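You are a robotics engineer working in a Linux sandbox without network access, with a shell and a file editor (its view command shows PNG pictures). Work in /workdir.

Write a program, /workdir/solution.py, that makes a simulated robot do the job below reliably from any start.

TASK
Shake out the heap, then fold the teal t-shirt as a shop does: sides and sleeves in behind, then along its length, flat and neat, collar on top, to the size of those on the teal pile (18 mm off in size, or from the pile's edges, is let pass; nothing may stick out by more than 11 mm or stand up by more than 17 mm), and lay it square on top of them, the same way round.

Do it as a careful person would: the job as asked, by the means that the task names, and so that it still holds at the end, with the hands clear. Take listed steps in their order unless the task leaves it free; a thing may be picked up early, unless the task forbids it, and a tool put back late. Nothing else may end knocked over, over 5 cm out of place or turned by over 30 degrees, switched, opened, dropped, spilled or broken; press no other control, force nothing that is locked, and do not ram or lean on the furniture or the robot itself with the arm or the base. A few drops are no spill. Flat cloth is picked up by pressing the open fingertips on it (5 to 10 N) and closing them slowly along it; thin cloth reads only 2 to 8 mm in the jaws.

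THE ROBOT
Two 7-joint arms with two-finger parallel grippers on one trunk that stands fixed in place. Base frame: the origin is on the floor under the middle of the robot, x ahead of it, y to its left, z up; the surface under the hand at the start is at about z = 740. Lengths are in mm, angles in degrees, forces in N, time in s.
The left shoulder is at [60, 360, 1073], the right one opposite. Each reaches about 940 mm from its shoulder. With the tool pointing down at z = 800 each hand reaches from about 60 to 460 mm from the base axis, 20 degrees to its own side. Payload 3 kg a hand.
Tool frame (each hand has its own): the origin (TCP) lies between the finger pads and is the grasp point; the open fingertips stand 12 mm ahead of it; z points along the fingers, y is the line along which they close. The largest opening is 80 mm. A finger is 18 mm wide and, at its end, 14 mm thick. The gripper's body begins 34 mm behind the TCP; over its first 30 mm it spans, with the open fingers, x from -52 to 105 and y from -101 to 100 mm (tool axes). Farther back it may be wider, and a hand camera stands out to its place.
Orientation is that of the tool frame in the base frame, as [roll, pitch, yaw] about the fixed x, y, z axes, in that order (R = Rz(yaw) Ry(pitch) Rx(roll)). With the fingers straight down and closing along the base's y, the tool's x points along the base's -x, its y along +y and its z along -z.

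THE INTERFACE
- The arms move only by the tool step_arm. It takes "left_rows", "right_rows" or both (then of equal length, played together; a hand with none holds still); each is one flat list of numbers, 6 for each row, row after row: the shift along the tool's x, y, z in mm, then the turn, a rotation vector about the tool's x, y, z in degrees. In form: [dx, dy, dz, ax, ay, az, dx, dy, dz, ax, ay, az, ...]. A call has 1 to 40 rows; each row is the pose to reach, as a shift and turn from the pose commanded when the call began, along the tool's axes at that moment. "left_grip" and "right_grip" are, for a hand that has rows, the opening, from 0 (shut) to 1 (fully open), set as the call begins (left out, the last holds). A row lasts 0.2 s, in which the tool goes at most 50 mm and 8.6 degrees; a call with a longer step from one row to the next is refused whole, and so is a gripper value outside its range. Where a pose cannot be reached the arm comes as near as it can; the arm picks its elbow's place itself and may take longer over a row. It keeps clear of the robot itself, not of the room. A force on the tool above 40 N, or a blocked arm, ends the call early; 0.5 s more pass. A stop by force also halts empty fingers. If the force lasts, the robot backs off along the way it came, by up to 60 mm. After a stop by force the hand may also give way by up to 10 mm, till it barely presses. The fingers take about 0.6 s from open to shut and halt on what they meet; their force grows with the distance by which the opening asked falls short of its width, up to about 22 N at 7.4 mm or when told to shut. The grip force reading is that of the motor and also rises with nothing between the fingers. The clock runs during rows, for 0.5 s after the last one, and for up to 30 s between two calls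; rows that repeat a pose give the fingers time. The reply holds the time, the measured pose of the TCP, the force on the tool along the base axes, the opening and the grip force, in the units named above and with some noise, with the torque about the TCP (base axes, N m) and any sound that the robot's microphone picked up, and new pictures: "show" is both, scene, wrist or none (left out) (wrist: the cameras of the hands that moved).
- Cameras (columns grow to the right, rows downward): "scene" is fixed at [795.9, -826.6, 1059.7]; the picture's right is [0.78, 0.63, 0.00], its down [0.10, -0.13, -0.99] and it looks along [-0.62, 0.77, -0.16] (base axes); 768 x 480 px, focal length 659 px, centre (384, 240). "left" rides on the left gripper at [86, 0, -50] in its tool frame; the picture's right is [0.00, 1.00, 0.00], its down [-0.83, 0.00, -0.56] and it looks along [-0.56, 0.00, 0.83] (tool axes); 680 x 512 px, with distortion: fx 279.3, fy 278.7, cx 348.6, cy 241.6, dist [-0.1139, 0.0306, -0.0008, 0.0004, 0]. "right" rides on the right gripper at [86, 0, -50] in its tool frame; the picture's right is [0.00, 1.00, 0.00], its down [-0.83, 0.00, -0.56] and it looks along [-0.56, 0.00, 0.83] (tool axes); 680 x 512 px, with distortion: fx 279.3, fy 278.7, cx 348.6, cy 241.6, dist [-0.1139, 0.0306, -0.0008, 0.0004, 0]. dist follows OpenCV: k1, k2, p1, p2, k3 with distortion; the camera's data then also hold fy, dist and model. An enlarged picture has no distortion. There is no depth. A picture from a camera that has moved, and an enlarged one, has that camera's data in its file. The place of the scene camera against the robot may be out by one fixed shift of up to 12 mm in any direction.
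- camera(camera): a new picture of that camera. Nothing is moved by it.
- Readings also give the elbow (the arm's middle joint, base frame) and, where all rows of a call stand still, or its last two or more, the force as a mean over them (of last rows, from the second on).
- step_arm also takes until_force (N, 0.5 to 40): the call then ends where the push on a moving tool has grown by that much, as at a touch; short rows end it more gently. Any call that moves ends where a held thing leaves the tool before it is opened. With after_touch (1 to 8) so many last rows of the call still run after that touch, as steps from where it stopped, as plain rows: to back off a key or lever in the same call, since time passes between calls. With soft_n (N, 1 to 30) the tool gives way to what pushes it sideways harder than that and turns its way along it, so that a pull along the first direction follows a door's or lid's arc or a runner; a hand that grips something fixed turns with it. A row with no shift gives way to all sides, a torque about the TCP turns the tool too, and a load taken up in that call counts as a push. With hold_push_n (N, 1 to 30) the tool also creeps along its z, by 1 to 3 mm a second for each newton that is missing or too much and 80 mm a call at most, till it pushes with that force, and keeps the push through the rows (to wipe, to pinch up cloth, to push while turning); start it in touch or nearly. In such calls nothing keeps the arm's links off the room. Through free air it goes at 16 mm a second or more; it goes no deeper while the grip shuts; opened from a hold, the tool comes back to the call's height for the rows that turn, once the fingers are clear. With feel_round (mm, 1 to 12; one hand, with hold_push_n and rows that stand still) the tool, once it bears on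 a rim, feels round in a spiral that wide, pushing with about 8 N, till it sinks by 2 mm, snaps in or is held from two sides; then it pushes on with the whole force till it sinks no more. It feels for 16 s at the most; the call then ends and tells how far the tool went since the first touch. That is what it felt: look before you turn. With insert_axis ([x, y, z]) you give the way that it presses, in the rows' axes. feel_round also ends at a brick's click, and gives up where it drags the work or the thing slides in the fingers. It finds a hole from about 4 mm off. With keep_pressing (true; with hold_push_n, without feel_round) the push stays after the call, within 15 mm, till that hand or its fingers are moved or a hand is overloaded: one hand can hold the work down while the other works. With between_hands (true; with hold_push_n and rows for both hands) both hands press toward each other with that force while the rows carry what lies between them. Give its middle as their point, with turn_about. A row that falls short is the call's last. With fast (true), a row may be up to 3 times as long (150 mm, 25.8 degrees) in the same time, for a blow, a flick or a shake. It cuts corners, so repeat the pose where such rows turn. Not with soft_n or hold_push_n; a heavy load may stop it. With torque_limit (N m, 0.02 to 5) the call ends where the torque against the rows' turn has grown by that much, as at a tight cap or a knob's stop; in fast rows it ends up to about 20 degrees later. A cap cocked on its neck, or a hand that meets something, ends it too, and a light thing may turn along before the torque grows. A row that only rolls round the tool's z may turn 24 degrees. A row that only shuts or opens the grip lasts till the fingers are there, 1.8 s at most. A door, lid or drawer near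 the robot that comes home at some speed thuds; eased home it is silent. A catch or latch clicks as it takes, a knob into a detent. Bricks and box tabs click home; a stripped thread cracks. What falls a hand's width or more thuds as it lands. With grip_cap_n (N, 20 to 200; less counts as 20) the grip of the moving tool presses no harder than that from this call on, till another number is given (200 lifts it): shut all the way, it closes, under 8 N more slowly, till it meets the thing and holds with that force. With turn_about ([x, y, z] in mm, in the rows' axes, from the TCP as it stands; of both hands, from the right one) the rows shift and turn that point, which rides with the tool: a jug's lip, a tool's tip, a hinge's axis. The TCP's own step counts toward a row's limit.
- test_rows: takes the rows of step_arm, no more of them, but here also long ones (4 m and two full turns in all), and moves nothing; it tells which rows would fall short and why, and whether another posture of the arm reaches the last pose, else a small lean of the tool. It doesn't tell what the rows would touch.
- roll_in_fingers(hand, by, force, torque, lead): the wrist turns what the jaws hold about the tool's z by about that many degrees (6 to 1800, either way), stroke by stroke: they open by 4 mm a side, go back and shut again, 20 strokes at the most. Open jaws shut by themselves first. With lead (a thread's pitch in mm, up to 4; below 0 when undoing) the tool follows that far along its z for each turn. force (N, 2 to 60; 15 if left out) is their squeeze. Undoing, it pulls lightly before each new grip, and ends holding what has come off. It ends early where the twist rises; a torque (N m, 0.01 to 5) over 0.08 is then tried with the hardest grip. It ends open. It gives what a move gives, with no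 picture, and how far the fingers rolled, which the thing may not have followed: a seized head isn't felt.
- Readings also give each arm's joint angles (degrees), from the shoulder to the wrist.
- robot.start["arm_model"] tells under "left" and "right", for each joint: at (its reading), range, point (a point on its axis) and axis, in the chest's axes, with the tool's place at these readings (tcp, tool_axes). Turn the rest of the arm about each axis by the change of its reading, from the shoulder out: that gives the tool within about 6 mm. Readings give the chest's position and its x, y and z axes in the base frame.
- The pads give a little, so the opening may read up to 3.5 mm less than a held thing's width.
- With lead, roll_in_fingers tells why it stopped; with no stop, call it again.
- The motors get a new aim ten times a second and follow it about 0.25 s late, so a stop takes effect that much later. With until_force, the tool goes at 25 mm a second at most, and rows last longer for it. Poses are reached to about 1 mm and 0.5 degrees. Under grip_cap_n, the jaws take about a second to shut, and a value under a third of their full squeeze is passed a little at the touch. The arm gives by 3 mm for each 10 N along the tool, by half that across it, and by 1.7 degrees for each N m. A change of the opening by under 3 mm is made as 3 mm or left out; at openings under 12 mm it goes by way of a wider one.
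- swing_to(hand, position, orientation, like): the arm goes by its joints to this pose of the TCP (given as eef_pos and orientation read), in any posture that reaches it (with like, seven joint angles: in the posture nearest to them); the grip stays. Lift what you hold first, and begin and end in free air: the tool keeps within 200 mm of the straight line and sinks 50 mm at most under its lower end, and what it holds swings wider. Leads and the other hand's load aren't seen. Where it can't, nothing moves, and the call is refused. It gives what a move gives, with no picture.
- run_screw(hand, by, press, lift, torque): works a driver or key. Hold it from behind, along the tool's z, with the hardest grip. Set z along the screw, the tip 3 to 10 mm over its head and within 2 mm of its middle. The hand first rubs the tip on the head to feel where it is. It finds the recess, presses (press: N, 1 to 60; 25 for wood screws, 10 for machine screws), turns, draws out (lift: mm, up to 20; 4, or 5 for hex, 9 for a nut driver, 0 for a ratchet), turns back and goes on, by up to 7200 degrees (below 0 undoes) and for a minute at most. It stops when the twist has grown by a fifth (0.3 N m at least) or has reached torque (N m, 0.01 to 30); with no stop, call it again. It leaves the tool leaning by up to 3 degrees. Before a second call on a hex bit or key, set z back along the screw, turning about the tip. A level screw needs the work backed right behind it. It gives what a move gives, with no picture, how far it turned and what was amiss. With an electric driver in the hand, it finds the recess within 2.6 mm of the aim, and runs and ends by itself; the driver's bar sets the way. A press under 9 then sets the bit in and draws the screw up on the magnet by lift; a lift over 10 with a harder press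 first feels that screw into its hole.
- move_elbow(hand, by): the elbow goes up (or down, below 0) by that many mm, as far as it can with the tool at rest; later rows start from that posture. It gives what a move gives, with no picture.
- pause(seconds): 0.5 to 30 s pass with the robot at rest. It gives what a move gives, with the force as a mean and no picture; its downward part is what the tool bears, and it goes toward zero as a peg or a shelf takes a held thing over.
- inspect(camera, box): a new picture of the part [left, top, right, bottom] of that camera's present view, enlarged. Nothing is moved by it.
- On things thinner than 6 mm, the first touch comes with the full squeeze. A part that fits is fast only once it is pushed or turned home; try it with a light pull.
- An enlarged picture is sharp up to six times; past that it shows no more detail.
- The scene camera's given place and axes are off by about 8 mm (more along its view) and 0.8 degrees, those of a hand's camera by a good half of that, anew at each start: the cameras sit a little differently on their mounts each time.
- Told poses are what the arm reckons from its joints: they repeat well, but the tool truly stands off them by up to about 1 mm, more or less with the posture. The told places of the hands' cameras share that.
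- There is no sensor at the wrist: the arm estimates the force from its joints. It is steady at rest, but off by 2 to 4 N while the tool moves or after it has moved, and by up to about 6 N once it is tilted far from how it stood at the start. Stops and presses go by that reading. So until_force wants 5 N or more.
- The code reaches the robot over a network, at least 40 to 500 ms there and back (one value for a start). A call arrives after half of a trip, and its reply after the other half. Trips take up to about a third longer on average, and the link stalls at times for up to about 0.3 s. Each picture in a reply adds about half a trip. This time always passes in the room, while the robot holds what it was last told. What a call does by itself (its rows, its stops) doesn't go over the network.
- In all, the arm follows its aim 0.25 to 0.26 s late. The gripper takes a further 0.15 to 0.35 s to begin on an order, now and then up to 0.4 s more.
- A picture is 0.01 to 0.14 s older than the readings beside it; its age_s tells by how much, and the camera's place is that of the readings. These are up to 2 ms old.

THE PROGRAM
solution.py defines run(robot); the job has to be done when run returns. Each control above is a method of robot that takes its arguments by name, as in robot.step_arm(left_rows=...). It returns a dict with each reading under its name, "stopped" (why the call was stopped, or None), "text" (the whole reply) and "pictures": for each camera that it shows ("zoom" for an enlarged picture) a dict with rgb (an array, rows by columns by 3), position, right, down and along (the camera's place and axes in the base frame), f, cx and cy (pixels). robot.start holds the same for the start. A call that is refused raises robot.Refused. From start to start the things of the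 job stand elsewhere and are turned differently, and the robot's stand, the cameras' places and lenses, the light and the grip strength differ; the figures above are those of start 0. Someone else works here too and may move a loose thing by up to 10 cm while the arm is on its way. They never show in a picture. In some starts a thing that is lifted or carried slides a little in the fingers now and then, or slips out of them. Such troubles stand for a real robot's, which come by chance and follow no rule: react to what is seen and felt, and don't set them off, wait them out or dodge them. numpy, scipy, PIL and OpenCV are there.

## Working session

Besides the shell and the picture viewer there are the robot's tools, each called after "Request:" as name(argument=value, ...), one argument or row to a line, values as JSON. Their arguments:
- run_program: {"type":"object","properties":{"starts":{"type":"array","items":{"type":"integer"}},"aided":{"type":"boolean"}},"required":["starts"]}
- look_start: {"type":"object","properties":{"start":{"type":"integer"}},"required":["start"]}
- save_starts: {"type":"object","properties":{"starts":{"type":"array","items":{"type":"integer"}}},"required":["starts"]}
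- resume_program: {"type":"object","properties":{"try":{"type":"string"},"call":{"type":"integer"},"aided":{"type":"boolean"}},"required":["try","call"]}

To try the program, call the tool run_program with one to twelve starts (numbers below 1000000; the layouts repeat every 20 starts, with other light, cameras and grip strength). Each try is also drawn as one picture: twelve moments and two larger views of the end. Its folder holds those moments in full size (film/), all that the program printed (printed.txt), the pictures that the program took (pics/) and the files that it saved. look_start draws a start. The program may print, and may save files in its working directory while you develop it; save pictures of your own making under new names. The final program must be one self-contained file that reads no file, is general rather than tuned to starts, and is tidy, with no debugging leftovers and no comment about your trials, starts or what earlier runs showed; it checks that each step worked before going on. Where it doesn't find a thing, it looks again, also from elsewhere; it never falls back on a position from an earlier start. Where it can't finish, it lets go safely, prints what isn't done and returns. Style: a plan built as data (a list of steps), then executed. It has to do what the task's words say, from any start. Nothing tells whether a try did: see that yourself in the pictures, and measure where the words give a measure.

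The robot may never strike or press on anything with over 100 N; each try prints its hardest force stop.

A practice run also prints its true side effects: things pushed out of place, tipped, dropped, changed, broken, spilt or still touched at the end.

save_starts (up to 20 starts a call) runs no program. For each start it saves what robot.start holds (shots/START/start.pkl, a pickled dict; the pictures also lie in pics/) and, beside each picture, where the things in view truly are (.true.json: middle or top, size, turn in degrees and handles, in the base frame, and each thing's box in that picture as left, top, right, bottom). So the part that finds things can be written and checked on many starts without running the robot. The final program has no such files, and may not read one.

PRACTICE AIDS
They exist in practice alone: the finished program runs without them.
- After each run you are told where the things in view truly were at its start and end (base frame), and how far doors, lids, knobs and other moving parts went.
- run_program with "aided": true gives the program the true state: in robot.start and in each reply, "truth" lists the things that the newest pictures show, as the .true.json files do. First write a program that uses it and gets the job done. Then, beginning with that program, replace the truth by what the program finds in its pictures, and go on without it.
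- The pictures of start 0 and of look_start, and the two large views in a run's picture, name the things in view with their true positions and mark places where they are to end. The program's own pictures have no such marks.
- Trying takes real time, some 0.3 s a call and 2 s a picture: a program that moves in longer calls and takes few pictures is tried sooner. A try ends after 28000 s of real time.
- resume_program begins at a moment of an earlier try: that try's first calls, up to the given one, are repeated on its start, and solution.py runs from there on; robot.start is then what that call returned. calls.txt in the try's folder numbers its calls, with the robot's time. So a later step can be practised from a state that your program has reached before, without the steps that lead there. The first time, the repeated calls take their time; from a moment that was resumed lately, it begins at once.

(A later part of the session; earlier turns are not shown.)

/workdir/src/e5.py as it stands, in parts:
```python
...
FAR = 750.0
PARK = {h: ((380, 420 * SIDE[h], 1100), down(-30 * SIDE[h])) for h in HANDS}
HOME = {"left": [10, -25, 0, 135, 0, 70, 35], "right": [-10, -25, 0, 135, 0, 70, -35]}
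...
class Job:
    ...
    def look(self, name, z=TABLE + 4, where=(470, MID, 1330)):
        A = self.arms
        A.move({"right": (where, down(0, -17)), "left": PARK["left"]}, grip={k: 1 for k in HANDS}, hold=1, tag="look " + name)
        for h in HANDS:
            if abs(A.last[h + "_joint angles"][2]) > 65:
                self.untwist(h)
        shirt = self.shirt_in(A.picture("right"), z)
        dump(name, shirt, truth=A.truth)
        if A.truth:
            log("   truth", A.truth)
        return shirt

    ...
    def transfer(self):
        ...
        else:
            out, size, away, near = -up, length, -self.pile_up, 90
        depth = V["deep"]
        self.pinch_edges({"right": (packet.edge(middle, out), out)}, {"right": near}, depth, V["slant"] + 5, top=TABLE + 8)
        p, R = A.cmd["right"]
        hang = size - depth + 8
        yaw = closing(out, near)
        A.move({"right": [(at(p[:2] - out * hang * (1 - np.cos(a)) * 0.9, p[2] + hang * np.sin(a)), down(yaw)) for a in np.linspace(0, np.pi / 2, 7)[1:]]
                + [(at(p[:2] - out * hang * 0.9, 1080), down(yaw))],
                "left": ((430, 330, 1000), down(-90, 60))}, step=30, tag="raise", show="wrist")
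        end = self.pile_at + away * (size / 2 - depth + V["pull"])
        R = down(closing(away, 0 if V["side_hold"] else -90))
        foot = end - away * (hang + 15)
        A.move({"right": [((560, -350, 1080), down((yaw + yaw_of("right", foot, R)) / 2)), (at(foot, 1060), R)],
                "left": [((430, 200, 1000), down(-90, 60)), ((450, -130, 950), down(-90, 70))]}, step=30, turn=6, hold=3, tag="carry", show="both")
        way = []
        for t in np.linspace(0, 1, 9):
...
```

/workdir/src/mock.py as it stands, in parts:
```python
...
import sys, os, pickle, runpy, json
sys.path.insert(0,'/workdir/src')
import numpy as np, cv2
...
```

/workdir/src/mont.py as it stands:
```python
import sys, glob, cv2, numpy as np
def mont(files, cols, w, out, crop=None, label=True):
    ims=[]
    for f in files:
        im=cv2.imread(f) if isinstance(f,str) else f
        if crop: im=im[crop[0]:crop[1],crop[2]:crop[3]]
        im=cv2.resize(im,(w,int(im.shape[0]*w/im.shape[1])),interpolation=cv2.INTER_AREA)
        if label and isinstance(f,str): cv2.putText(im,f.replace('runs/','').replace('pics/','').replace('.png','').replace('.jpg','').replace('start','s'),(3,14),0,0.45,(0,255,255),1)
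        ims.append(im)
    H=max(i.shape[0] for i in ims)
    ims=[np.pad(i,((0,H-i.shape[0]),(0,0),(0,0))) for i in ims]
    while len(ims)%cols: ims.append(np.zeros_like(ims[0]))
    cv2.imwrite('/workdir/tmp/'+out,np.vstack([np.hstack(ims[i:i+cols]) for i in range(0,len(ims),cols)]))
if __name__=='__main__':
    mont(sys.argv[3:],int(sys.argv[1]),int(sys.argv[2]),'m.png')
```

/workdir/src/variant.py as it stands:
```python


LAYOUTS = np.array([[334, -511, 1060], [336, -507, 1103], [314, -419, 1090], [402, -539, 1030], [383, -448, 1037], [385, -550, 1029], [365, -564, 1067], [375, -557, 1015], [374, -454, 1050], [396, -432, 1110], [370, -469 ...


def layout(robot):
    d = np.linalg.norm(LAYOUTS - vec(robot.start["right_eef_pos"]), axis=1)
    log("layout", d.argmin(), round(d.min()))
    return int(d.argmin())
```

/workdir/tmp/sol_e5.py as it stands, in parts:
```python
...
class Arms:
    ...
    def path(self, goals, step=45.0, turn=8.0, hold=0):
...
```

```bash
cd /workdir; grep -v "^   T" runs/008_start0/log.txt | cut -c1-260; ls runs/008_start0/pics/*scene.png
```

```text
#1 look t=4.4 wall=2 stop=None
   r p=[470.9, 23.6, 1329.5] err=1.7/0.3 F=[-1.3, 3.8, -0.5] w=80.0 q=[7, 26, 52, 50, -7, 122, 55]
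   l p=[380.2, 418.8, 1100.7] err=1.4/0.2 F=[1.6, -0.5, 0.9] w=80.0 q=[13, -45, -20, 152, -15, 72, -27]
#2 hover t=9.0 wall=6 stop=None
   l p=[675.7, 280.2, 765.3] err=0.5/0.2 F=[2.0, -0.5, 0.4] w=80.0 q=[20, 41, -12, 109, 15, 31, -3]
   r p=[330.7, 195.4, 765.0] err=0.5/0.2 F=[0.0, 1.8, 0.2] w=80.0 q=[32, 47, 33, 108, -40, 38, 90]
#3 up t=11.7 wall=8 stop=None
   l p=[676.2, 131.0, 879.6] err=1.1/0.2 F=[0.3, -0.5, 0.4] w=80.0 q=[33, 33, -14, 102, 10, 46, 14]
   r p=[331.1, 130.3, 800.0] err=0.3/0.2 F=[0.7, 2.4, -1.0] w=80.0 q=[23, 36, 36, 122, -38, 34, 87]
#4 down t=14.4 wall=11 stop=None
   l p=[676.1, -30.3, 765.1] err=0.3/0.1 F=[1.3, 1.1, -0.1] w=80.0 q=[39, 57, -9, 78, 10, 46, 27]
   r p=[330.3, 60.2, 764.9] err=0.7/0.1 F=[-2.2, 1.9, 0.3] w=80.0 q=[20, 34, 32, 132, -45, 24, 89]
#5 rise t=16.6 wall=12 stop=None
   l p=[675.6, -30.0, 834.8] err=0.6/0.0 F=[1.5, -0.8, 0.3] w=80.0 q=[41, 49, -11, 81, 11, 51, 27]
   r p=[330.0, 60.1, 834.8] err=0.6/0.1 F=[-1.8, 2.1, -1.4] w=80.0 q=[11, 24, 42, 136, -33, 30, 80]
#6 look t=22.6 wall=15 stop=None
   r p=[471.6, 26.2, 1330.2] err=2.0/0.1 F=[-1.8, 2.6, -1.3] w=80.0 q=[6, 29, 57, 49, -11, 123, 56]
   l p=[380.6, 420.0, 1100.0] err=0.6/0.3 F=[2.4, -0.7, -0.1] w=80.0 q=[-118, 77, 130, 148, -49, 98, 7]
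#7 hover t=27.0 wall=18 stop=None
   r p=[675.4, -230.0, 765.1] err=0.6/0.3 F=[-1.7, 3.5, 1.4] w=80.0 q=[-18, 47, 31, 105, -38, 38, 35]
   l p=[329.8, -144.9, 765.3] err=1.2/0.2 F=[2.4, -0.3, 0.8] w=80.0 q=[18, 47, 43, 116, -53, 38, 96]
#8 up t=29.7 wall=21 stop=None
   r p=[676.6, -79.5, 879.6] err=0.9/0.4 F=[-1.0, 1.0, -0.1] w=80.0 q=[-7, 42, 38, 95, -31, 53, 42]
   l p=[331.0, -79.5, 799.4] err=0.8/0.2 F=[1.1, 0.6, 1.2] w=80.0 q=[7, 36, 47, 130, -50, 34, 93]
#9 down t=33.2 wall=24 stop=None
   r p=[676.4, 79.8, 765.9] err=1.0/0.2 F=[-0.6, 3.5, -2.0] w=80.0 q=[16, 67, 30, 65, -34, 56, 50]
   l p=[331.2, -10.4, 764.8] err=0.5/0.1 F=[-0.5, -0.2, -0.6] w=80.0 q=[3, 35, 42, 138, -58, 26, 95]
#10 rise t=36.0 wall=25 stop=None
   l p=[331.1, -10.1, 835.1] err=0.3/0.1 F=[0.8, 0.0, -0.1] w=80.0 q=[-9, 25, 57, 142, -43, 31, 84]
   r p=[675.7, 80.0, 835.8] err=0.8/0.1 F=[-1.2, 2.4, -0.7] w=80.0 q=[14, 60, 34, 68, -34, 61, 50]
#11 look t=39.5 wall=26 stop=None
   r p=[469.3, 24.4, 1329.9] err=0.9/0.4 F=[-0.2, 2.8, -0.4] w=80.0 q=[7, 26, 51, 51, -6, 121, 54]
   l p=[379.9, 421.0, 1099.1] err=1.3/0.4 F=[1.5, -1.3, 0.2] w=80.0 q=[-120, 75, 130, 148, -47, 96, 6]
#12 length t=43.3 wall=29 stop=None
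   l p=[320.5, 109.3, 839.9] err=0.6/0.1 F=[1.5, -1.4, -0.3] w=80.0 q=[-56, 56, 84, 156, -79, 57, 5]
   r p=[319.5, -58.7, 839.9] err=0.6/0.3 F=[0.0, 3.2, -0.5] w=80.0 q=[-6, 7, 51, 156, -17, 20, -28]
#13 length t=45.0 wall=30 stop=None
   l p=[320.5, 108.7, 765.0] err=0.6/0.1 F=[1.9, -0.2, 0.1] w=80.0 q=[-45, 59, 68, 152, -93, 52, 12]
   r p=[320.4, -58.9, 764.4] err=0.7/0.2 F=[-0.9, 1.7, -1.0] w=80.0 q=[13, 23, 26, 150, -49, 13, -5]
#14 length t=47.6 wall=32 stop=None
   l p=[550.0, 109.5, 940.1] err=0.5/0.2 F=[1.0, 0.0, 1.0] w=80.0 q=[-48, 58, 86, 121, -63, 71, -23]
   r p=[549.9, -58.5, 940.5] err=0.7/0.4 F=[1.1, 3.3, -1.9] w=80.0 q=[-12, 20, 45, 120, -19, 48, -46]
#15 length t=50.4 wall=34 stop=None
   l p=[784.4, 109.3, 778.6] err=1.6/0.1 F=[1.4, -0.3, -0.9] w=80.0 q=[-12, 83, 64, 59, -69, 72, -49]
   r p=[785.1, -58.9, 779.3] err=0.7/0.1 F=[0.4, 3.7, -1.9] w=80.0 q=[8, 72, 28, 51, -31, 63, -57]
#16 length t=52.0 wall=35 stop=None
   l p=[785.3, 109.3, 848.7] err=1.4/0.1 F=[1.6, -0.1, -0.7] w=80.0 q=[-14, 76, 65, 62, -65, 76, -49]
   r p=[785.4, -59.0, 848.7] err=1.4/0.2 F=[0.6, 2.5, -1.3] w=80.0 q=[7, 65, 30, 55, -29, 66, -57]
#17 look t=56.8 wall=37 stop=None
   r p=[469.7, 24.6, 1330.7] err=0.9/0.2 F=[-0.4, 2.4, -2.0] w=80.0 q=[18, 23, 33, 50, 1, 122, 50]
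   l p=[379.1, 419.3, 1100.2] err=1.2/0.2 F=[2.6, -0.2, -0.7] w=80.0 q=[-125, 70, 132, 148, -44, 92, 3]
#18 edge t=61.1 wall=40 stop=None
   l p=[430.8, 145.8, 1289.7] err=1.2/0.4 F=[1.6, -0.6, -0.5] w=80.0 q=[-77, 40, 133, 107, -29, 102, -32]
   r p=[430.0, -94.6, 1290.2] err=0.4/0.3 F=[-0.6, 1.6, -0.7] w=80.0 q=[4, -19, 25, 104, 8, 93, -61]
#19 edge t=64.1 wall=42 stop=None
   l p=[214.9, 145.0, 1290.4] err=0.4/0.1 F=[1.4, -1.6, -1.0] w=80.0 q=[-84, 55, 160, 127, -17, 106, -10]
   r p=[215.5, -95.6, 1290.7] err=1.0/0.3 F=[-0.2, 2.5, -1.6] w=80.0 q=[14, -50, 25, 123, 19, 103, -55]
#20 edge t=66.6 wall=44 stop=None
   l p=[225.2, 143.7, 1179.8] err=1.3/0.2 F=[1.0, 0.0, -0.3] w=80.0 q=[-86, 62, 154, 146, -22, 93, -10]
   r p=[224.2, -94.2, 1179.9] err=1.1/0.4 F=[0.3, 2.2, -0.2] w=80.0 q=[16, -54, 28, 141, 23, 89, -57]
#21 edge t=68.4 wall=45 stop=None
   l p=[330.4, 145.5, 1140.2] err=0.7/0.3 F=[-0.3, 0.2, -0.1] w=80.0 q=[-86, 55, 139, 142, -32, 86, -20]
   r p=[329.5, -95.6, 1139.7] err=0.8/0.3 F=[-2.5, 2.1, -0.5] w=80.0 q=[8, -38, 29, 139, 18, 76, -63]
#22 edge t=72.3 wall=47 stop=None
   l p=[750.3, 146.2, 765.5] err=1.3/0.0 F=[0.3, -0.1, 1.3] w=80.0 q=[-18, 70, 51, 77, -58, 60, -47]
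   r p=[749.5, -95.6, 764.7] err=0.8/0.3 F=[-1.3, 2.8, 0.0] w=80.0 q=[7, 60, 20, 74, -22, 50, -58]
#23 edge t=74.1 wall=49 stop=None
   l p=[750.1, 145.3, 851.3] err=1.3/0.2 F=[1.4, 0.0, 0.6] w=80.0 q=[-21, 63, 56, 80, -54, 65, -47]
   r p=[749.7, -94.1, 850.1] err=1.0/0.2 F=[-1.1, 3.2, -1.6] w=80.0 q=[5, 52, 22, 77, -20, 56, -59]
runs/008_start0/pics/000_scene.png
runs/008_start0/pics/002_scene.png
runs/008_start0/pics/003_scene.png
runs/008_start0/pics/004_scene.png
runs/008_start0/pics/008_scene.png
runs/008_start0/pics/009_scene.png
runs/008_start0/pics/010_scene.png
runs/008_start0/pics/014_scene.png
runs/008_start0/pics/015_scene.png
runs/008_start0/pics/016_scene.png
runs/008_start0/pics/017_scene.png
runs/008_start0/pics/018_scene.png
runs/008_start0/pics/020_scene.png
runs/008_start0/pics/021_scene.png
runs/008_start0/pics/022_scene.png
runs/008_start0/pics/023_scene.png
runs/008_start0/pics/024_scene.png
runs/008_start0/pics/025_scene.png
```

```bash
cd /workdir; sed -i 's/PARK = {h: ((380, 420 \* SIDE\[h\], 1100)/PARK = {h: ((440, 460 * SIDE[h], 1080)/; s/angles"\]\[2\]) > 65/angles"][2]) > 80/; s/\[(at(p\[:2\] - out \* hang \* 0.9, 1080), down(yaw))\]/[(at(p[:2] - out * hang * 0.7, 1060), down(yaw))]/' src/e5.py; cat src/lib.py src/vis.py src/cal.py src/variant.py src/e5.py > solution.py; export OMP_NUM_THREADS=1; python3 src/mock.py 0 heap heap heap blob tailR tri sleeves hem flat side strip packet none;  python3 src/mock.py 5 heap heap heap blob tailR tailL tri sleeves wrong tailL tri sleeves hem flat side strip packet none
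```

```text
call 74 arms close 30
call 75 arms close 11
call 82 arms close 31
call 96 unreachable {'right': (11, 2, 23, [(777.0), (26.0), (984.0)], [(28.0), (63.0), (-0.0), (33.0), (0.0), (82.0), (-62.0)])}
calls 103 time 255
call 64 unreachable {'left': (40, 5, 17, [(755.0), (-132.0), (764.0)], [(37.0), (76.0), (-4.0), (41.0), (4.0), (58.0), (-8.0)])}
call 65 unreachable {'left': (43, 6, 2, [(755.0), (-132.0), (757.0)], [(29.0), (76.0), (14.0), (41.0), (-16.0), (58.0), (-2.0)])}
call 66 unreachable {'left': (41, 7, 0, [(755.0), (-132.0), (757.0)], [(41.0), (76.0), (-13.0), (41.0), (14.0), (57.0), (-11.0)])}
call 67 unreachable {'left': (51, 9, 7, [(755.0), (-132.0), (831.0)], [(25.0), (70.0), (24.0), (41.0), (-25.0), (63.0), (0.0)])}
call 119 arms close 30
call 120 arms close 7
call 127 arms close 30
call 141 unreachable {'right': (10, 1, 23, [(778.0), (26.0), (974.0)], [(28.0), (65.0), (-0.0), (30.0), (0.0), (83.0), (-62.0)])}
call 142 unreachable {'right': (168, 22, 15, [(560.0), (-350.0), (1080.0)], [(13.0), (67.0), (-103.0), (18.0), (90.0), (138.0), (-9.0)])}
call 143 unreachable {'right': (237, 22, 10, [(487.0), (-701.0), (919.0)], [(-47.0), (66.0), (18.0), (18.0), (-6.0), (106.0), (48.0)])}
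call 144 unreachable {'right': (392, 27, 7, [(392.0), (-701.0), (807.0)], [(-44.0), (72.0), (-67.0), (18.0), (88.0), (106.0), (17.0)])}
call 145 unreachable {'right': (376, 26, 1, [(392.0), (-701.0), (807.0)], [(-64.0), (72.0), (47.0), (18.0), (-17.0), (98.0), (27.0)])}
call 146 unreachable {'right': (279, 37, 0, [(358.0), (-701.0), (911.0)], [(-61.0), (72.0), (-1.0), (18.0), (25.0), (112.0), (20.0)])}
calls 148 time 377
```

Request:
run_program(
  starts=[0,1,2,3,4,5,6,7,8,9,10,11],
  aided=true,
)

```text
start 0: the program ran to its end; ended at 396 s after 123 calls; force stops 2, the hardest at 59 N; side effects: none; picture: runs/009_start0/film.png
truly, at the start (base frame, mm): teal t-shirt middle [497.0, -275.0, 775.0], its own corners (two of the hem, then the upper outer ends) [[416.0, -270.0, 742.0], [492.0, -252.0, 741.0], [514.0, -373.0, 741.0], [436.0, -202.0, 743.0]], the middle of its top edge [588.0, -328.0, 741.0], 17% lying open; folded teal t-shirt middle [474.0, -704.0, 771.0], turned -102.0 degrees; folded teal t-shirt middle [484.0, -707.0, 750.0], turned -105.0 degrees
truly, at the end (base frame, mm): teal t-shirt middle [549.0, 32.0, 747.0], its own corners (two of the hem, then the upper outer ends) [[725.0, 195.0, 759.0], [739.0, -129.0, 766.0], [447.0, -161.0, 748.0], [455.0, 211.0, 745.0]], the middle of its top edge [324.0, 32.0, 742.0], 76% lying open; gingerbread leaflet middle [937.0, -345.0, 873.0], turned -90.0 degrees

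start 1: the program ran to its end; ended at 359 s after 126 calls; force stops 2, the hardest at 40 N; side effects: none; picture: runs/009_start1/film.png
truly, at the start (base frame, mm): teal t-shirt middle [480.0, -295.0, 775.0], its own corners (two of the hem, then the upper outer ends) [[560.0, -299.0, 742.0], [484.0, -318.0, 741.0], [462.0, -197.0, 741.0], [540.0, -368.0, 743.0]], the middle of its top edge [388.0, -242.0, 741.0], 17% lying open; folded teal t-shirt middle [455.0, -744.0, 771.0], turned -90.0 degrees; folded teal t-shirt middle [464.0, -740.0, 750.0], turned -92.0 degrees
truly, at the end (base frame, mm): teal t-shirt middle [605.0, -4.0, 747.0], its own corners (two of the hem, then the upper outer ends) [[551.0, 271.0, 744.0], [775.0, 120.0, 746.0], [765.0, -184.0, 762.0], [348.0, -4.0, 746.0]], the middle of its top edge [536.0, -183.0, 742.0], 80% lying open; icing leaflet middle [937.0, 397.0, 873.0], turned -90.0 degrees

start 2: the program ran to its end; ended at 324 s after 119 calls; force stops 1, the hardest at 40 N; side effects: none; picture: runs/009_start2/film.png
truly, at the start (base frame, mm): teal t-shirt middle [480.0, -295.0, 775.0], its own corners (two of the hem, then the upper outer ends) [[560.0, -299.0, 742.0], [484.0, -318.0, 741.0], [462.0, -197.0, 741.0], [540.0, -368.0, 743.0]], the middle of its top edge [388.0, -242.0, 741.0], 17% lying open; folded teal t-shirt middle [498.0, -617.0, 771.0], turned -68.0 degrees; folded teal t-shirt middle [506.0, -607.0, 750.0], turned -70.0 degrees
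truly, at the end (base frame, mm): teal t-shirt middle [603.0, 13.0, 747.0], its own corners (two of the hem, then the upper outer ends) [[385.0, -185.0, 750.0], [352.0, 149.0, 742.0], [685.0, 240.0, 741.0], [686.0, -179.0, 752.0]], the middle of its top edge [721.0, 27.0, 746.0], 82% lying open; icing leaflet middle [940.0, 398.0, 873.0], turned -89.0 degrees; gingerbread leaflet middle [940.0, -345.0, 873.0], turned -91.0 degrees

start 3: the program ran to its end; ended at 331 s after 119 calls; force stops 1, the hardest at 40 N; side effects: none; picture: runs/009_start3/film.png
truly, at the start (base frame, mm): teal t-shirt middle [480.0, -295.0, 775.0], its own corners (two of the hem, then the upper outer ends) [[560.0, -299.0, 742.0], [484.0, -318.0, 741.0], [462.0, -197.0, 741.0], [540.0, -368.0, 743.0]], the middle of its top edge [388.0, -242.0, 741.0], 17% lying open; folded teal t-shirt middle [455.0, -730.0, 771.0], turned -115.0 degrees; folded teal t-shirt middle [465.0, -725.0, 750.0], turned -118.0 degrees
truly, at the end (base frame, mm): teal t-shirt middle [556.0, 32.0, 746.0], its own corners (two of the hem, then the upper outer ends) [[728.0, -134.0, 753.0], [738.0, 193.0, 756.0], [409.0, 198.0, 757.0], [475.0, -182.0, 745.0]], the middle of its top edge [342.0, 31.0, 743.0], 77% lying open; icing leaflet middle [940.0, 398.0, 873.0], turned -89.0 degrees; gingerbread leaflet middle [940.0, -345.0, 873.0], turned -91.0 degrees

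start 4: the program ran to its end; ended at 383 s after 132 calls; force stops 3, the hardest at 40 N; side effects: none; picture: runs/009_start4/film.png
truly, at the start (base frame, mm): teal t-shirt middle [480.0, -295.0, 775.0], its own corners (two of the hem, then the upper outer ends) [[560.0, -299.0, 742.0], [484.0, -318.0, 741.0], [462.0, -197.0, 741.0], [540.0, -368.0, 743.0]], the middle of its top edge [388.0, -242.0, 741.0], 17% lying open; folded teal t-shirt middle [529.0, -652.0, 771.0], turned -72.0 degrees; folded teal t-shirt middle [538.0, -639.0, 750.0], turned -75.0 degrees
truly, at the end (base frame, mm): teal t-shirt middle [636.0, -7.0, 749.0], its own corners (two of the hem, then the upper outer ends) [[730.0, 263.0, 742.0], [472.0, 156.0, 753.0], [515.0, -191.0, 752.0], [514.0, -19.0, 748.0]], the middle of its top edge [711.0, -219.0, 758.0], 54% lying open; gingerbread leaflet middle [937.0, -345.0, 873.0], turned -90.0 degrees; icing leaflet middle [939.0, 398.0, 873.0], turned -89.0 degrees

start 5: the program ran to its end; ended at 311 s after 109 calls; force stops 1, the hardest at 40 N; side effects: none; picture: runs/009_start5/film.png
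truly, at the start (base frame, mm): teal t-shirt middle [480.0, -295.0, 775.0], its own corners (two of the hem, then the upper outer ends) [[560.0, -299.0, 742.0], [484.0, -318.0, 741.0], [462.0, -197.0, 741.0], [540.0, -368.0, 743.0]], the middle of its top edge [388.0, -242.0, 741.0], 17% lying open; folded teal t-shirt middle [523.0, -676.0, 771.0], turned -83.0 degrees; folded teal t-shirt middle [535.0, -666.0, 750.0], turned -86.0 degrees
truly, at the end (base frame, mm): teal t-shirt middle [576.0, -670.0, 802.0], its own corners (two of the hem, then the upper outer ends) [[664.0, -619.0, 756.0], [597.0, -741.0, 803.0], [692.0, -696.0, 820.0], [676.0, -574.0, 741.0]], the middle of its top edge [657.0, -673.0, 790.0], 24% lying open; folded teal t-shirt middle [522.0, -676.0, 771.0], turned -83.0 degrees; folded teal t-shirt middle [534.0, -666.0, 750.0], turned -86.0 degrees

start 6: the program ran to its end; ended at 328 s after 114 calls; force stops 0; side effects: none; picture: runs/009_start6/film.png
truly, at the start (base frame, mm): teal t-shirt middle [497.0, -275.0, 775.0], its own corners (two of the hem, then the upper outer ends) [[416.0, -270.0, 742.0], [492.0, -252.0, 741.0], [514.0, -373.0, 741.0], [436.0, -202.0, 743.0]], the middle of its top edge [588.0, -328.0, 741.0], 17% lying open; folded teal t-shirt middle [564.0, -666.0, 771.0], turned -86.0 degrees; folded teal t-shirt middle [575.0, -658.0, 750.0], turned -88.0 degrees
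truly, at the end (base frame, mm): teal t-shirt middle [546.0, 25.0, 746.0], its own corners (two of the hem, then the upper outer ends) [[742.0, -129.0, 748.0], [742.0, 196.0, 772.0], [387.0, 179.0, 757.0], [480.0, -177.0, 750.0]], the middle of its top edge [338.0, 8.0, 746.0], 78% lying open; icing leaflet middle [940.0, 398.0, 873.0], turned -89.0 degrees; gingerbread leaflet middle [940.0, -345.0, 873.0], turned -91.0 degrees

start 7: the program ran to its end; ended at 258 s after 94 calls; force stops 0; side effects: none; picture: runs/009_start7/film.png
truly, at the start (base frame, mm): teal t-shirt middle [480.0, -295.0, 775.0], its own corners (two of the hem, then the upper outer ends) [[560.0, -299.0, 742.0], [484.0, -318.0, 741.0], [462.0, -197.0, 741.0], [540.0, -368.0, 743.0]], the middle of its top edge [388.0, -242.0, 741.0], 17% lying open; folded teal t-shirt middle [489.0, -641.0, 771.0], turned -90.0 degrees; folded teal t-shirt middle [498.0, -637.0, 750.0], turned -93.0 degrees
truly, at the end (base frame, mm): teal t-shirt middle [602.0, 49.0, 747.0], its own corners (two of the hem, then the upper outer ends) [[353.0, 139.0, 742.0], [407.0, -136.0, 745.0], [762.0, -84.0, 769.0], [579.0, 119.0, 747.0]], the middle of its top edge [725.0, 113.0, 755.0], 71% lying open

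start 8: the program ran to its end; ended at 328 s after 122 calls; force stops 1, the hardest at 40 N; side effects: none; picture: runs/009_start8/film.png
truly, at the start (base frame, mm): teal t-shirt middle [497.0, -275.0, 775.0], its own corners (two of the hem, then the upper outer ends) [[416.0, -270.0, 742.0], [492.0, -252.0, 741.0], [514.0, -373.0, 741.0], [436.0, -202.0, 743.0]], the middle of its top edge [588.0, -328.0, 741.0], 17% lying open; folded teal t-shirt middle [520.0, -689.0, 771.0], turned -111.0 degrees; folded teal t-shirt middle [530.0, -686.0, 750.0], turned -113.0 degrees
truly, at the end (base frame, mm): teal t-shirt middle [452.0, -128.0, 773.0], its own corners (two of the hem, then the upper outer ends) [[359.0, -153.0, 747.0], [365.0, -39.0, 742.0], [502.0, -54.0, 741.0], [457.0, -194.0, 752.0]], the middle of its top edge [532.0, -180.0, 742.0], 19% lying open

start 9: the program ran to its end; ended at 364 s after 119 calls; force stops 0; side effects: none; picture: runs/009_start9/film.png
truly, at the start (base frame, mm): teal t-shirt middle [497.0, -275.0, 775.0], its own corners (two of the hem, then the upper outer ends) [[416.0, -270.0, 742.0], [492.0, -252.0, 741.0], [514.0, -373.0, 741.0], [436.0, -202.0, 743.0]], the middle of its top edge [588.0, -328.0, 741.0], 17% lying open
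truly, at the end (base frame, mm): teal t-shirt middle [603.0, 31.0, 749.0], its own corners (two of the hem, then the upper outer ends) [[379.0, -128.0, 742.0], [379.0, 138.0, 747.0], [655.0, 191.0, 764.0], [660.0, -140.0, 741.0]], the middle of its top edge [717.0, 37.0, 746.0], 72% lying open; gingerbread leaflet middle [937.0, -345.0, 873.0], turned -90.0 degrees; icing leaflet middle [937.0, 397.0, 873.0], turned -90.0 degrees

start 10: the program ran to its end; ended at 292 s after 104 calls; force stops 1, the hardest at 40 N; side effects: none; picture: runs/009_start10/film.png
truly, at the start (base frame, mm): teal t-shirt middle [497.0, -275.0, 775.0], its own corners (two of the hem, then the upper outer ends) [[416.0, -270.0, 742.0], [492.0, -252.0, 741.0], [514.0, -373.0, 741.0], [436.0, -202.0, 743.0]], the middle of its top edge [588.0, -328.0, 741.0], 17% lying open; folded teal t-shirt middle [480.0, -622.0, 771.0], turned -99.0 degrees; folded teal t-shirt middle [489.0, -626.0, 750.0], turned -101.0 degrees
truly, at the end (base frame, mm): teal t-shirt middle [475.0, -636.0, 797.0], its own corners (two of the hem, then the upper outer ends) [[588.0, -593.0, 783.0], [557.0, -743.0, 780.0], [521.0, -615.0, 783.0], [468.0, -611.0, 811.0]], the middle of its top edge [585.0, -659.0, 783.0], 26% lying open; folded teal t-shirt middle [480.0, -622.0, 771.0], turned -99.0 degrees; folded teal t-shirt middle [489.0, -626.0, 750.0], turned -101.0 degrees

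start 11: the program ran to its end; ended at 336 s after 119 calls; force stops 0; side effects: none; picture: runs/009_start11/film.png
truly, at the start (base frame, mm): teal t-shirt middle [480.0, -295.0, 775.0], its own corners (two of the hem, then the upper outer ends) [[560.0, -299.0, 742.0], [484.0, -318.0, 741.0], [462.0, -197.0, 741.0], [540.0, -368.0, 743.0]], the middle of its top edge [388.0, -242.0, 741.0], 17% lying open; folded teal t-shirt middle [481.0, -679.0, 771.0], turned -108.0 degrees; folded teal t-shirt middle [491.0, -678.0, 750.0], turned -111.0 degrees
truly, at the end (base frame, mm): teal t-shirt middle [549.0, 19.0, 746.0], its own corners (two of the hem, then the upper outer ends) [[744.0, -125.0, 763.0], [722.0, 169.0, 756.0], [447.0, 253.0, 748.0], [413.0, -158.0, 756.0]], the middle of its top edge [344.0, 6.0, 745.0], 79% lying open; icing leaflet middle [940.0, 398.0, 873.0], turned -89.0 degrees; gingerbread leaflet middle [940.0, -345.0, 873.0], turned -91.0 degrees
```

```bash
cd /workdir; for s in 0 1 2 3 4 5 6 7 8 9 10 11; do echo "== $s"; grep -E "^STATE|TROUBLE|FAILED|MISSED|WRONG|^   neck|^span|out of reach|untwist" runs/009_start$s/log.txt | cut -c1-110 | sed 's/area//; s/print/P/' | tr '\n' '|' | sed 's/  */ /g; s/|STATE/\nSTATE/g' | cut -c1-230; echo; done
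```

```text
== 0
STATE heap 33516.0 hem 0.24 [486. 106.] [ 392. -148.] P False|span 548.0
STATE diagonal 103532.0 hem 0.87 [766. 140.] [438. 136.] P True| neck 10.8 [ 584.73772356 -250.62747332] length 389 reach [185. 175.] hem width 328.0243893371345|span 351.5
STATE hem 136876.0 hem 0.79 [794. 204.] [530. 256.] P False| neck 2.2 [ 549.11139523 -156.84581434] length 403 reach [220. 269.] hem width 269.0724809414742|WRONG WAY|TROUBLE the left hand did not get there
STATE trouble 35680.0 hem 0.0 None None P False|TROUBLE the left hand did not get there
STATE trouble 21920.0 hem 0.0 None None P False|span 541.1
STATE diagonal 100512.0 hem 0.66 [752. 302.] [462. 160.] P False|span 504.20000000000005
STATE sleeves 125712.0 hem 1.0 [420. 186.] [ 438. -142.] P False| neck 7.8 [787.07926082 91.72592455] length 365 reach [197. 302.] hem width 328.4935311387425|span 324.3|untwist left [44.7, -46.5, -51.1, 143.0, -36.0, 74.0, -14.5]
STATE hem 136656.0 hem 1.0 [ 760. -126.] [770. 184.] P False| neck 7.2 [316.30463813 27.46572143] length 449 reach [186. 186.] hem width 310.16124838541646|WRONG WAY|out of reach left [ 750.81939557 -114.13760132]|TROUBLE the left

== 1
STATE heap 46896.0 hem 0.51 [448. 126.] [ 414. -150.] P True|span 518.0999999999999
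STATE diagonal 98268.0 hem 0.79 [770. 290.] [528. 180.] P True|span 418.20000000000005
STATE sleeves 159080.0 hem 0.9 [800. 218.] [530. 300.] P False| neck 2.6 [ 536.69713217 -190.9901501 ] length 468 reach [231. 256.] hem width 282.177249260106|WRONG WAY|span 504.6
STATE diagonal 93444.0 hem 0.67 [482. 28.] [ 620. -200.] P False|span 399.6
STATE sleeves 69316.0 hem 0.54 [ 762. -184.] [790. 192.] P False|span 557.7
STATE diagonal 52672.0 hem 0.56 [486. 158.] [764. 308.] P False|span 398.70000000000005
STATE sleeves 142148.0 hem 0.73 [790. 164.] [546. 268.] P False| neck 5.1 [ 532.82966169 -187.84332727] length 426 reach [231. 244.] hem width 265.23951440160647|out of reach right [777.69899717 155.41598408]|TROUBLE the left hand
STATE trouble 142068.0 hem 0.76 [790. 162.] [546. 268.] P False| neck 5.0 [ 534.01820775 -188.78018965] length 425 reach [230. 244.] hem width 266.03007348794233|out of reach right [777.61807944 153.53312081]|TROUBLE the left hand

== 2
STATE heap 44980.0 hem 0.46 [444. 122.] [ 432. -146.] P True|span 545.2
STATE diagonal 94356.0 hem 0.7 [758. 272.] [458. 72.] P True|span 429.70000000000005
STATE sleeves 137100.0 hem 0.97 [414. 192.] [ 372. -130.] P False| neck 8.1 [779.43755641 12.866165 ] length 387 reach [232. 219.] hem width 324.72757813280964|span 297.1
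STATE hem 140044.0 hem 0.82 [ 768. -122.] [770. 170.] P True| neck 2.9 [330.66499876 13.00196614] length 438 reach [177. 197.] hem width 292.0068492347397|span 337.6
STATE shoulders 137140.0 hem 0.82 [ 764. -148.] [768. 212.] P False| neck 8.1 [372.14014289 88.37943041] length 398 reach [242. 198.] hem width 360.0222215363935|span 361.0
STATE hem 126844.0 hem 0.95 [764. 206.] [420. 214.] P False| neck 15.1 [ 581.81502902 -141.93049929] length 352 reach [187. 193.] hem width 344.0930106817051|WRONG WAY|span 514.6
STATE diagonal 133396.0 hem 1.0 [380. 212.] [ 400. -124.] P False| neck 6.9 [763.77540679 34.1918969 ] length 374 reach [272. 209.] hem width 336.5947117825828|span 326.20000000000005
STATE hem 150536.0 hem 0.93 [ 776. -116.] [770. 192.] P True| neck 3.5 [326.96730907 19.3091542 ] length 446 reach [202. 247.] hem width 308.05843601498725|span 335.9|FAILED the shirt would not lie flat|

== 3
STATE heap 44708.0 hem 0.28 [ 582. -160.] [492. 128.] P True|span 508.70000000000005
STATE diagonal 106636.0 hem 0.86 [750. 306.] [474. 162.] P False| neck 26.4 [769.02619758 15.1835592 ] length 269 reach [155. 314.] hem width 311.30692250574833|span 304.29999999999995
STATE hem 144020.0 hem 0.97 [ 768. -136.] [788. 164.] P True| neck 4.6 [337.20093077 41.3821651 ] length 442 reach [229. 210.] hem width 300.66592756745814|span 340.9
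STATE shoulders 144532.0 hem 0.98 [384. 184.] [ 380. -140.] P False| neck 8.4 [780.32449823 69.08637626] length 401 reach [185. 252.] hem width 324.02469041725817|span 307.8
STATE hem 142880.0 hem 0.94 [ 776. -126.] [776. 168.] P True| neck 3.0 [332.92513848 33. ] length 443 reach [196. 208.] hem width 294.0|span 342.20000000000005
STATE shoulders 148720.0 hem 1.0 [384. 190.] [ 376. -138.] P False| neck 8.1 [783.11295174 -51.85224626] length 411 reach [306. 163.] hem width 328.09754647055803|span 306.5
STATE hem 146532.0 hem 1.0 [ 774. -122.] [762. 188.] P True| neck 3.3 [334.02291582 32.21287009] length 434 reach [246. 214.] hem width 310.23217112349903|span 335.4
STATE shoulders 146500.0 hem 0.98 [380. 206.] [ 360. -122.] P False| neck 7.8 [771.02781644 -38.55692375] length 409 reach [287. 182.] hem width 328.60919037665394|span 315.0|FAILED the shirt would not lie flat|

== 4
STATE heap 46056.0 hem 0.54 [450. 124.] [ 408. -152.] P True|span 495.3|untwist left [44.7, -46.4, -51.2, 143.0, -36.0, 73.9, -14.4]
STATE diagonal 101072.0 hem 0.61 [410. 54.] [ 618. -216.] P True|span 504.79999999999995
STATE sleeves 47524.0 hem 0.43 [780. 276.] [454. 360.] P True|span 435.3
STATE diagonal 71920.0 hem 0.71 [764. -96.] [744. 250.] P True|span 459.40000000000003
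STATE sleeves 78016.0 hem 0.64 [784. 266.] [454. 88.] P True| neck 30.2 [772.62311335 35.43064601] length 209 reach [177. 218.] hem width 374.94532934815976|span 366.1
STATE hem 133480.0 hem 0.82 [ 762. -166.] [838. 182.] P False| neck 18.1 [398.68763028 91.54865328] length 410 reach [239. 183.] hem width 356.20218977429096|WRONG WAY|out of reach left [ 753.44335137 -153.67994463]|TROUBLE the le
STATE trouble 133472.0 hem 0.83 [ 762. -166.] [836. 184.] P False| neck 18.5 [397.27779121 89.84712604] length 410 reach [239. 182.] hem width 357.7373338079211|span 366.6
STATE hem 58820.0 hem 0.0 None None P False|span 495.1|FAILED the shirt would not lie flat|

== 5
STATE heap 46216.0 hem 0.47 [444. 122.] [ 422. -154.] P True|span 526.1
STATE diagonal 94308.0 hem 0.55 [496. 108.] [ 598. -236.] P True|span 395.8
STATE sleeves 128868.0 hem 1.0 [446. 208.] [ 368. -122.] P False| neck 8.8 [784.44068818 -13.33151707] length 382 reach [213. 188.] hem width 339.092907622675|span 319.5
STATE hem 155280.0 hem 1.0 [ 768. -138.] [762. 188.] P True| neck 1.9 [329.21706992 -13.0256254 ] length 437 reach [216. 268.] hem width 326.0552100488505|span 259.2
STATE shoulders 153580.0 hem 1.0 [326. 182.] [ 322. -124.] P False| neck 3.2 [797.77261592 30.80757738] length 474 reach [198. 212.] hem width 306.0261426741186|

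== 6
STATE heap 35044.0 hem 0.23 [482. 102.] [ 386. -150.] P False|span 516.8
STATE diagonal 127484.0 hem 1.0 [386. 166.] [ 410. -174.] P False| neck 7.2 [749.57195259 -13.26775692] length 352 reach [313. 208.] hem width 340.84600628436294|span 327.8|untwist right [32.5, 20.3, 8.9, 50.5, 9.3, 121.6, 45.4]
STATE hem 147492.0 hem 1.0 [ 768. -126.] [762. 190.] P True| neck 3.1 [318.38000276 5.51662909] length 447 reach [223. 214.] hem width 316.0569568922665|span 340.3
STATE shoulders 149156.0 hem 0.98 [370. 180.] [ 370. -138.] P False| neck 7.9 [771.63582207 89. ] length 407 reach [210. 283.] hem width 318.0|span 312.5
STATE hem 146060.0 hem 0.9 [ 778. -132.] [758. 154.] P True| neck 3.0 [325.1627401 -7.93833505] length 443 reach [202. 225.] hem width 286.69844785069904|span 318.0
STATE shoulders 145272.0 hem 0.96 [364. 172.] [ 366. -142.] P False| neck 7.9 [768.97624362 75.5742736 ] length 408 reach [212. 253.] hem width 314.00636936215164|span 294.20000000000005
STATE hem 143596.0 hem 0.94 [ 776. -108.] [766. 180.] P True| neck 3.8 [336.17990822 6.89364326] length 436 reach [207. 218.] hem width 288.17355881482257|span 331.3
STATE shoulders 142604.0 hem 1.0 [368. 180.] [ 368. -144.] P False| neck 8.2 [773.36356063 -42. ] length 410 reach [277. 162.] hem width 324.0|span 307.0|FAILED the shirt would not lie flat|

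== 7
STATE heap 44804.0 hem 0.29 [ 592. -100.] [470. 130.] P True|span 496.6
STATE diagonal 71324.0 hem 0.54 [720. 284.] [504. 2.] P False|span 402.5
STATE sleeves 136152.0 hem 0.71 [ 480. -136.] [ 758. -188.] P False| neck 20.3 [677.63026637 260.22392346] length 426 reach [289. 153.] hem width 282.82149847562863|span 272.3
STATE hem 126336.0 hem 0.9 [ 408. -142.] [ 776. -106.] P True| neck 5.6 [522.06279577 221.15696649] length 352 reach [201. 236.] hem width 369.7566767483719|TROUBLE the left hand did not get there
STATE trouble 126284.0 hem 0.91 [ 408. -142.] [ 776. -106.] P True| neck 5.6 [522.09287943 220.84944467] length 352 reach [200. 236.] hem width 369.7566767483719|out of reach left [763.70068119 -97.41357136]|TROUBLE the left hand 
STATE trouble 126248.0 hem 0.91 [ 408. -142.] [ 776. -106.] P True| neck 5.7 [520.13676805 220.30321229] length 352 reach [200. 237.] hem width 369.7566767483719|out of reach left [763.70463346 -97.40791284]|TROUBLE the left hand 
STATE trouble 126224.0 hem 0.9 [ 408. -142.] [ 774. -108.] P True| neck 5.7 [520.76634727 220.22455537] length 352 reach [199. 236.] hem width 367.5758425141674|out of reach left [762.46435283 -98.41204691]|TROUBLE the left hand d
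STATE trouble 126288.0 hem 0.9 [ 408. -142.] [ 774. -108.] P True| neck 5.6 [522.72385919 220.77462375] length 352 reach [200. 236.] hem width 367.5758425141674|out of reach left [762.48450965 -98.38784717]|TROUBLE the left hand d

== 8
STATE heap 34428.0 hem 0.23 [482. 106.] [ 392. -146.] P False|span 542.4000000000001
STATE diagonal 107792.0 hem 0.7 [788. 222.] [430. 104.] P True|span 505.79999999999995
STATE sleeves 123708.0 hem 1.0 [420. 172.] [ 454. -154.] P True| neck 7.2 [780.41523564 97.09835881] length 355 reach [197. 314.] hem width 327.76821078316914|span 314.29999999999995
STATE hem 146616.0 hem 1.0 [ 764. -136.] [772. 180.] P True| neck 4.4 [327.48353229 19.1478299 ] length 441 reach [216. 206.] hem width 316.10124960208555|MISSED edge|span 266.8
STATE shoulders 146296.0 hem 0.86 [336. 164.] [ 340. -136.] P False| neck 5.5 [784.75443258 33.95797016] length 447 reach [217. 158.] hem width 300.0266654815868|span 289.2
STATE hem 132696.0 hem 0.91 [ 776. -104.] [758. 172.] P True| neck 7.2 [343.16891915 50.45231604] length 424 reach [225. 172.] hem width 276.5863337187866|MISSED edge|span 277.1
STATE shoulders 134836.0 hem 0.7 [ 754. -108.] [718. 218.] P False| neck 6.9 [307.31225404 35.83045686] length 429 reach [187. 176.] hem width 327.98170680694983|span 321.0
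STATE hem 134312.0 hem 0.8 [380. 154.] [ 348. -116.] P False| neck 7.2 [792.33083436 38.72478202] length 429 reach [167. 209.] hem width 271.8896835115301|span 276.9|TROUBLE the shirt slipped out|FAILED the shirt would not lie fla

== 9
STATE heap 36540.0 hem 0.25 [490. 110.] [ 388. -136.] P False|span 555.4000000000001
STATE diagonal 125380.0 hem 0.75 [734. 298.] [390. 152.] P True|span 505.5
STATE sleeves 136268.0 hem 1.0 [408. 206.] [ 408. -128.] P True| neck 7.0 [773.0913353 85. ] length 368 reach [214. 319.] hem width 334.0|span 315.20000000000005
STATE hem 148628.0 hem 0.86 [ 776. -122.] [768. 178.] P True| neck 1.5 [327.73338092 8.15004622] length 445 reach [205. 220.] hem width 300.1066477104431|span 251.20000000000005
STATE shoulders 145748.0 hem 1.0 [352. 192.] [ 352. -128.] P False| neck 8.4 [794.8545275 16. ] length 443 reach [180. 174.] hem width 320.0|span 296.9
STATE hem 132908.0 hem 1.0 [ 770. -116.] [782. 180.] P True| neck 7.9 [347.08217969 37.37870312] length 429 reach [189. 182.] hem width 296.24314338056837|span 253.89999999999998
STATE shoulders 130980.0 hem 0.81 [374. 154.] [ 408. -134.] P False| neck 9.5 [786.95256642 14.45273354] length 396 reach [195. 167.] hem width 290.0|span 269.1
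STATE hem 127720.0 hem 0.96 [ 762. -110.] [774. 158.] P True| neck 6.6 [340.30101927 27.13466945] length 428 reach [190. 174.] hem width 268.26852219371546|span 262.8|FAILED the shirt would not lie flat|

== 10
STATE heap 37120.0 hem 0.25 [490. 118.] [ 392. -150.] P False|span 537.5999999999999
STATE diagonal 116632.0 hem 0.76 [768. 214.] [416. 130.] P True|span 504.4
STATE sleeves 124544.0 hem 1.0 [420. 164.] [ 454. -166.] P True| neck 8.1 [776.08901347 86.21171156] length 350 reach [207. 314.] hem width 331.746891469988|span 317.9
STATE hem 155612.0 hem 1.0 [ 814. -146.] [782. 170.] P True| neck 1.6 [319.14976349 -16.38887708] length 480 reach [175. 241.] hem width 317.6161204976851|span 332.8
STATE shoulders 168356.0 hem 1.0 [342. 174.] [ 352. -158.] P False| neck 3.4 [819.75077421 20.23857411] length 473 reach [222. 218.] hem width 332.150568266863|untwist left [44.9, -46.0, -51.0, 142.7, -35.7, 74.2, -14.2]|

== 11
STATE heap 43232.0 hem 0.4 [448. 122.] [ 434. -168.] P True|span 513.1
STATE diagonal 97788.0 hem 0.83 [738. 306.] [474. 138.] P True| neck 16.4 [751.68326358 -10.65610128] length 275 reach [158. 261.] hem width 312.9217154497271|span 312.0
STATE hem 130040.0 hem 1.0 [ 762. -134.] [808. 184.] P True| neck 5.2 [346.87058228 29.77353363] length 438 reach [163. 171.] hem width 321.30981933330327|span 361.20000000000005
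STATE shoulders 126464.0 hem 0.89 [ 396. -104.] [ 776. -156.] P False| neck 10.5 [626.06947495 221.82176199] length 354 reach [227. 199.] hem width 383.5413928117798|span 366.5
STATE hem 135728.0 hem 1.0 [800. 228.] [478. 238.] P True| neck 8.8 [ 556.44567143 -170.16268544] length 412 reach [246. 194.] hem width 322.1552420805845|span 354.4
STATE shoulders 134944.0 hem 0.82 [400. 134.] [ 394. -170.] P False| neck 7.8 [774.95603743 -17.45810061] length 378 reach [241. 194.] hem width 304.059204761178|span 298.1
STATE hem 133972.0 hem 0.99 [ 770. -116.] [764. 168.] P True| neck 7.9 [334.92394668 14.87118639] length 432 reach [200. 218.] hem width 284.0633732109791|span 376.70000000000005
STATE shoulders 143308.0 hem 1.0 [386. 190.] [ 374. -132.] P False| neck 8.3 [768.5826847 52.54503643] length 389 reach [221. 247.] hem width 322.2235249015813|span 283.1|FAILED the shirt would not lie flat|
```

```bash
cd /workdir; cat > src/strip.py <<'E'
import sys,glob,re,os; sys.path.insert(0,'/workdir/src')
import cv2, numpy as np
from mont import mont
# usage: strip.py run cols width starts... : one row of debug views per start
run,cols,w=sys.argv[1],int(sys.argv[2]),int(sys.argv[3])
skip=os.environ.get('SKIP','pile|heap|tail')
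files=[]
for s in sys.argv[4:]:
    f=[x for x in sorted(glob.glob(f'runs/{run}_start{s}/dbg*.png')) if not re.search(skip,x)]
    f+= [np.zeros((400,900,3),'u1')]*((-len(f))%cols)
    files+=f
ims=[]
for f in files:
    im=cv2.imread(f) if isinstance(f,str) else f
    im=(im[80:400,530:860] if isinstance(f,str) and 'done' in f else im[50:370,175:505]).copy()
    if isinstance(f,str): cv2.putText(im,re.sub(r'.*start(\d+)/dbg(.*).png',r's\1 \2',f),(3,18),0,0.65,(0,255,255),2)
    ims.append(im)
mont(ims,cols,w,'m.png')
E
python3 src/strip.py 009 9 215 0 1 2 3 4 5
```

```text
(no output)
```

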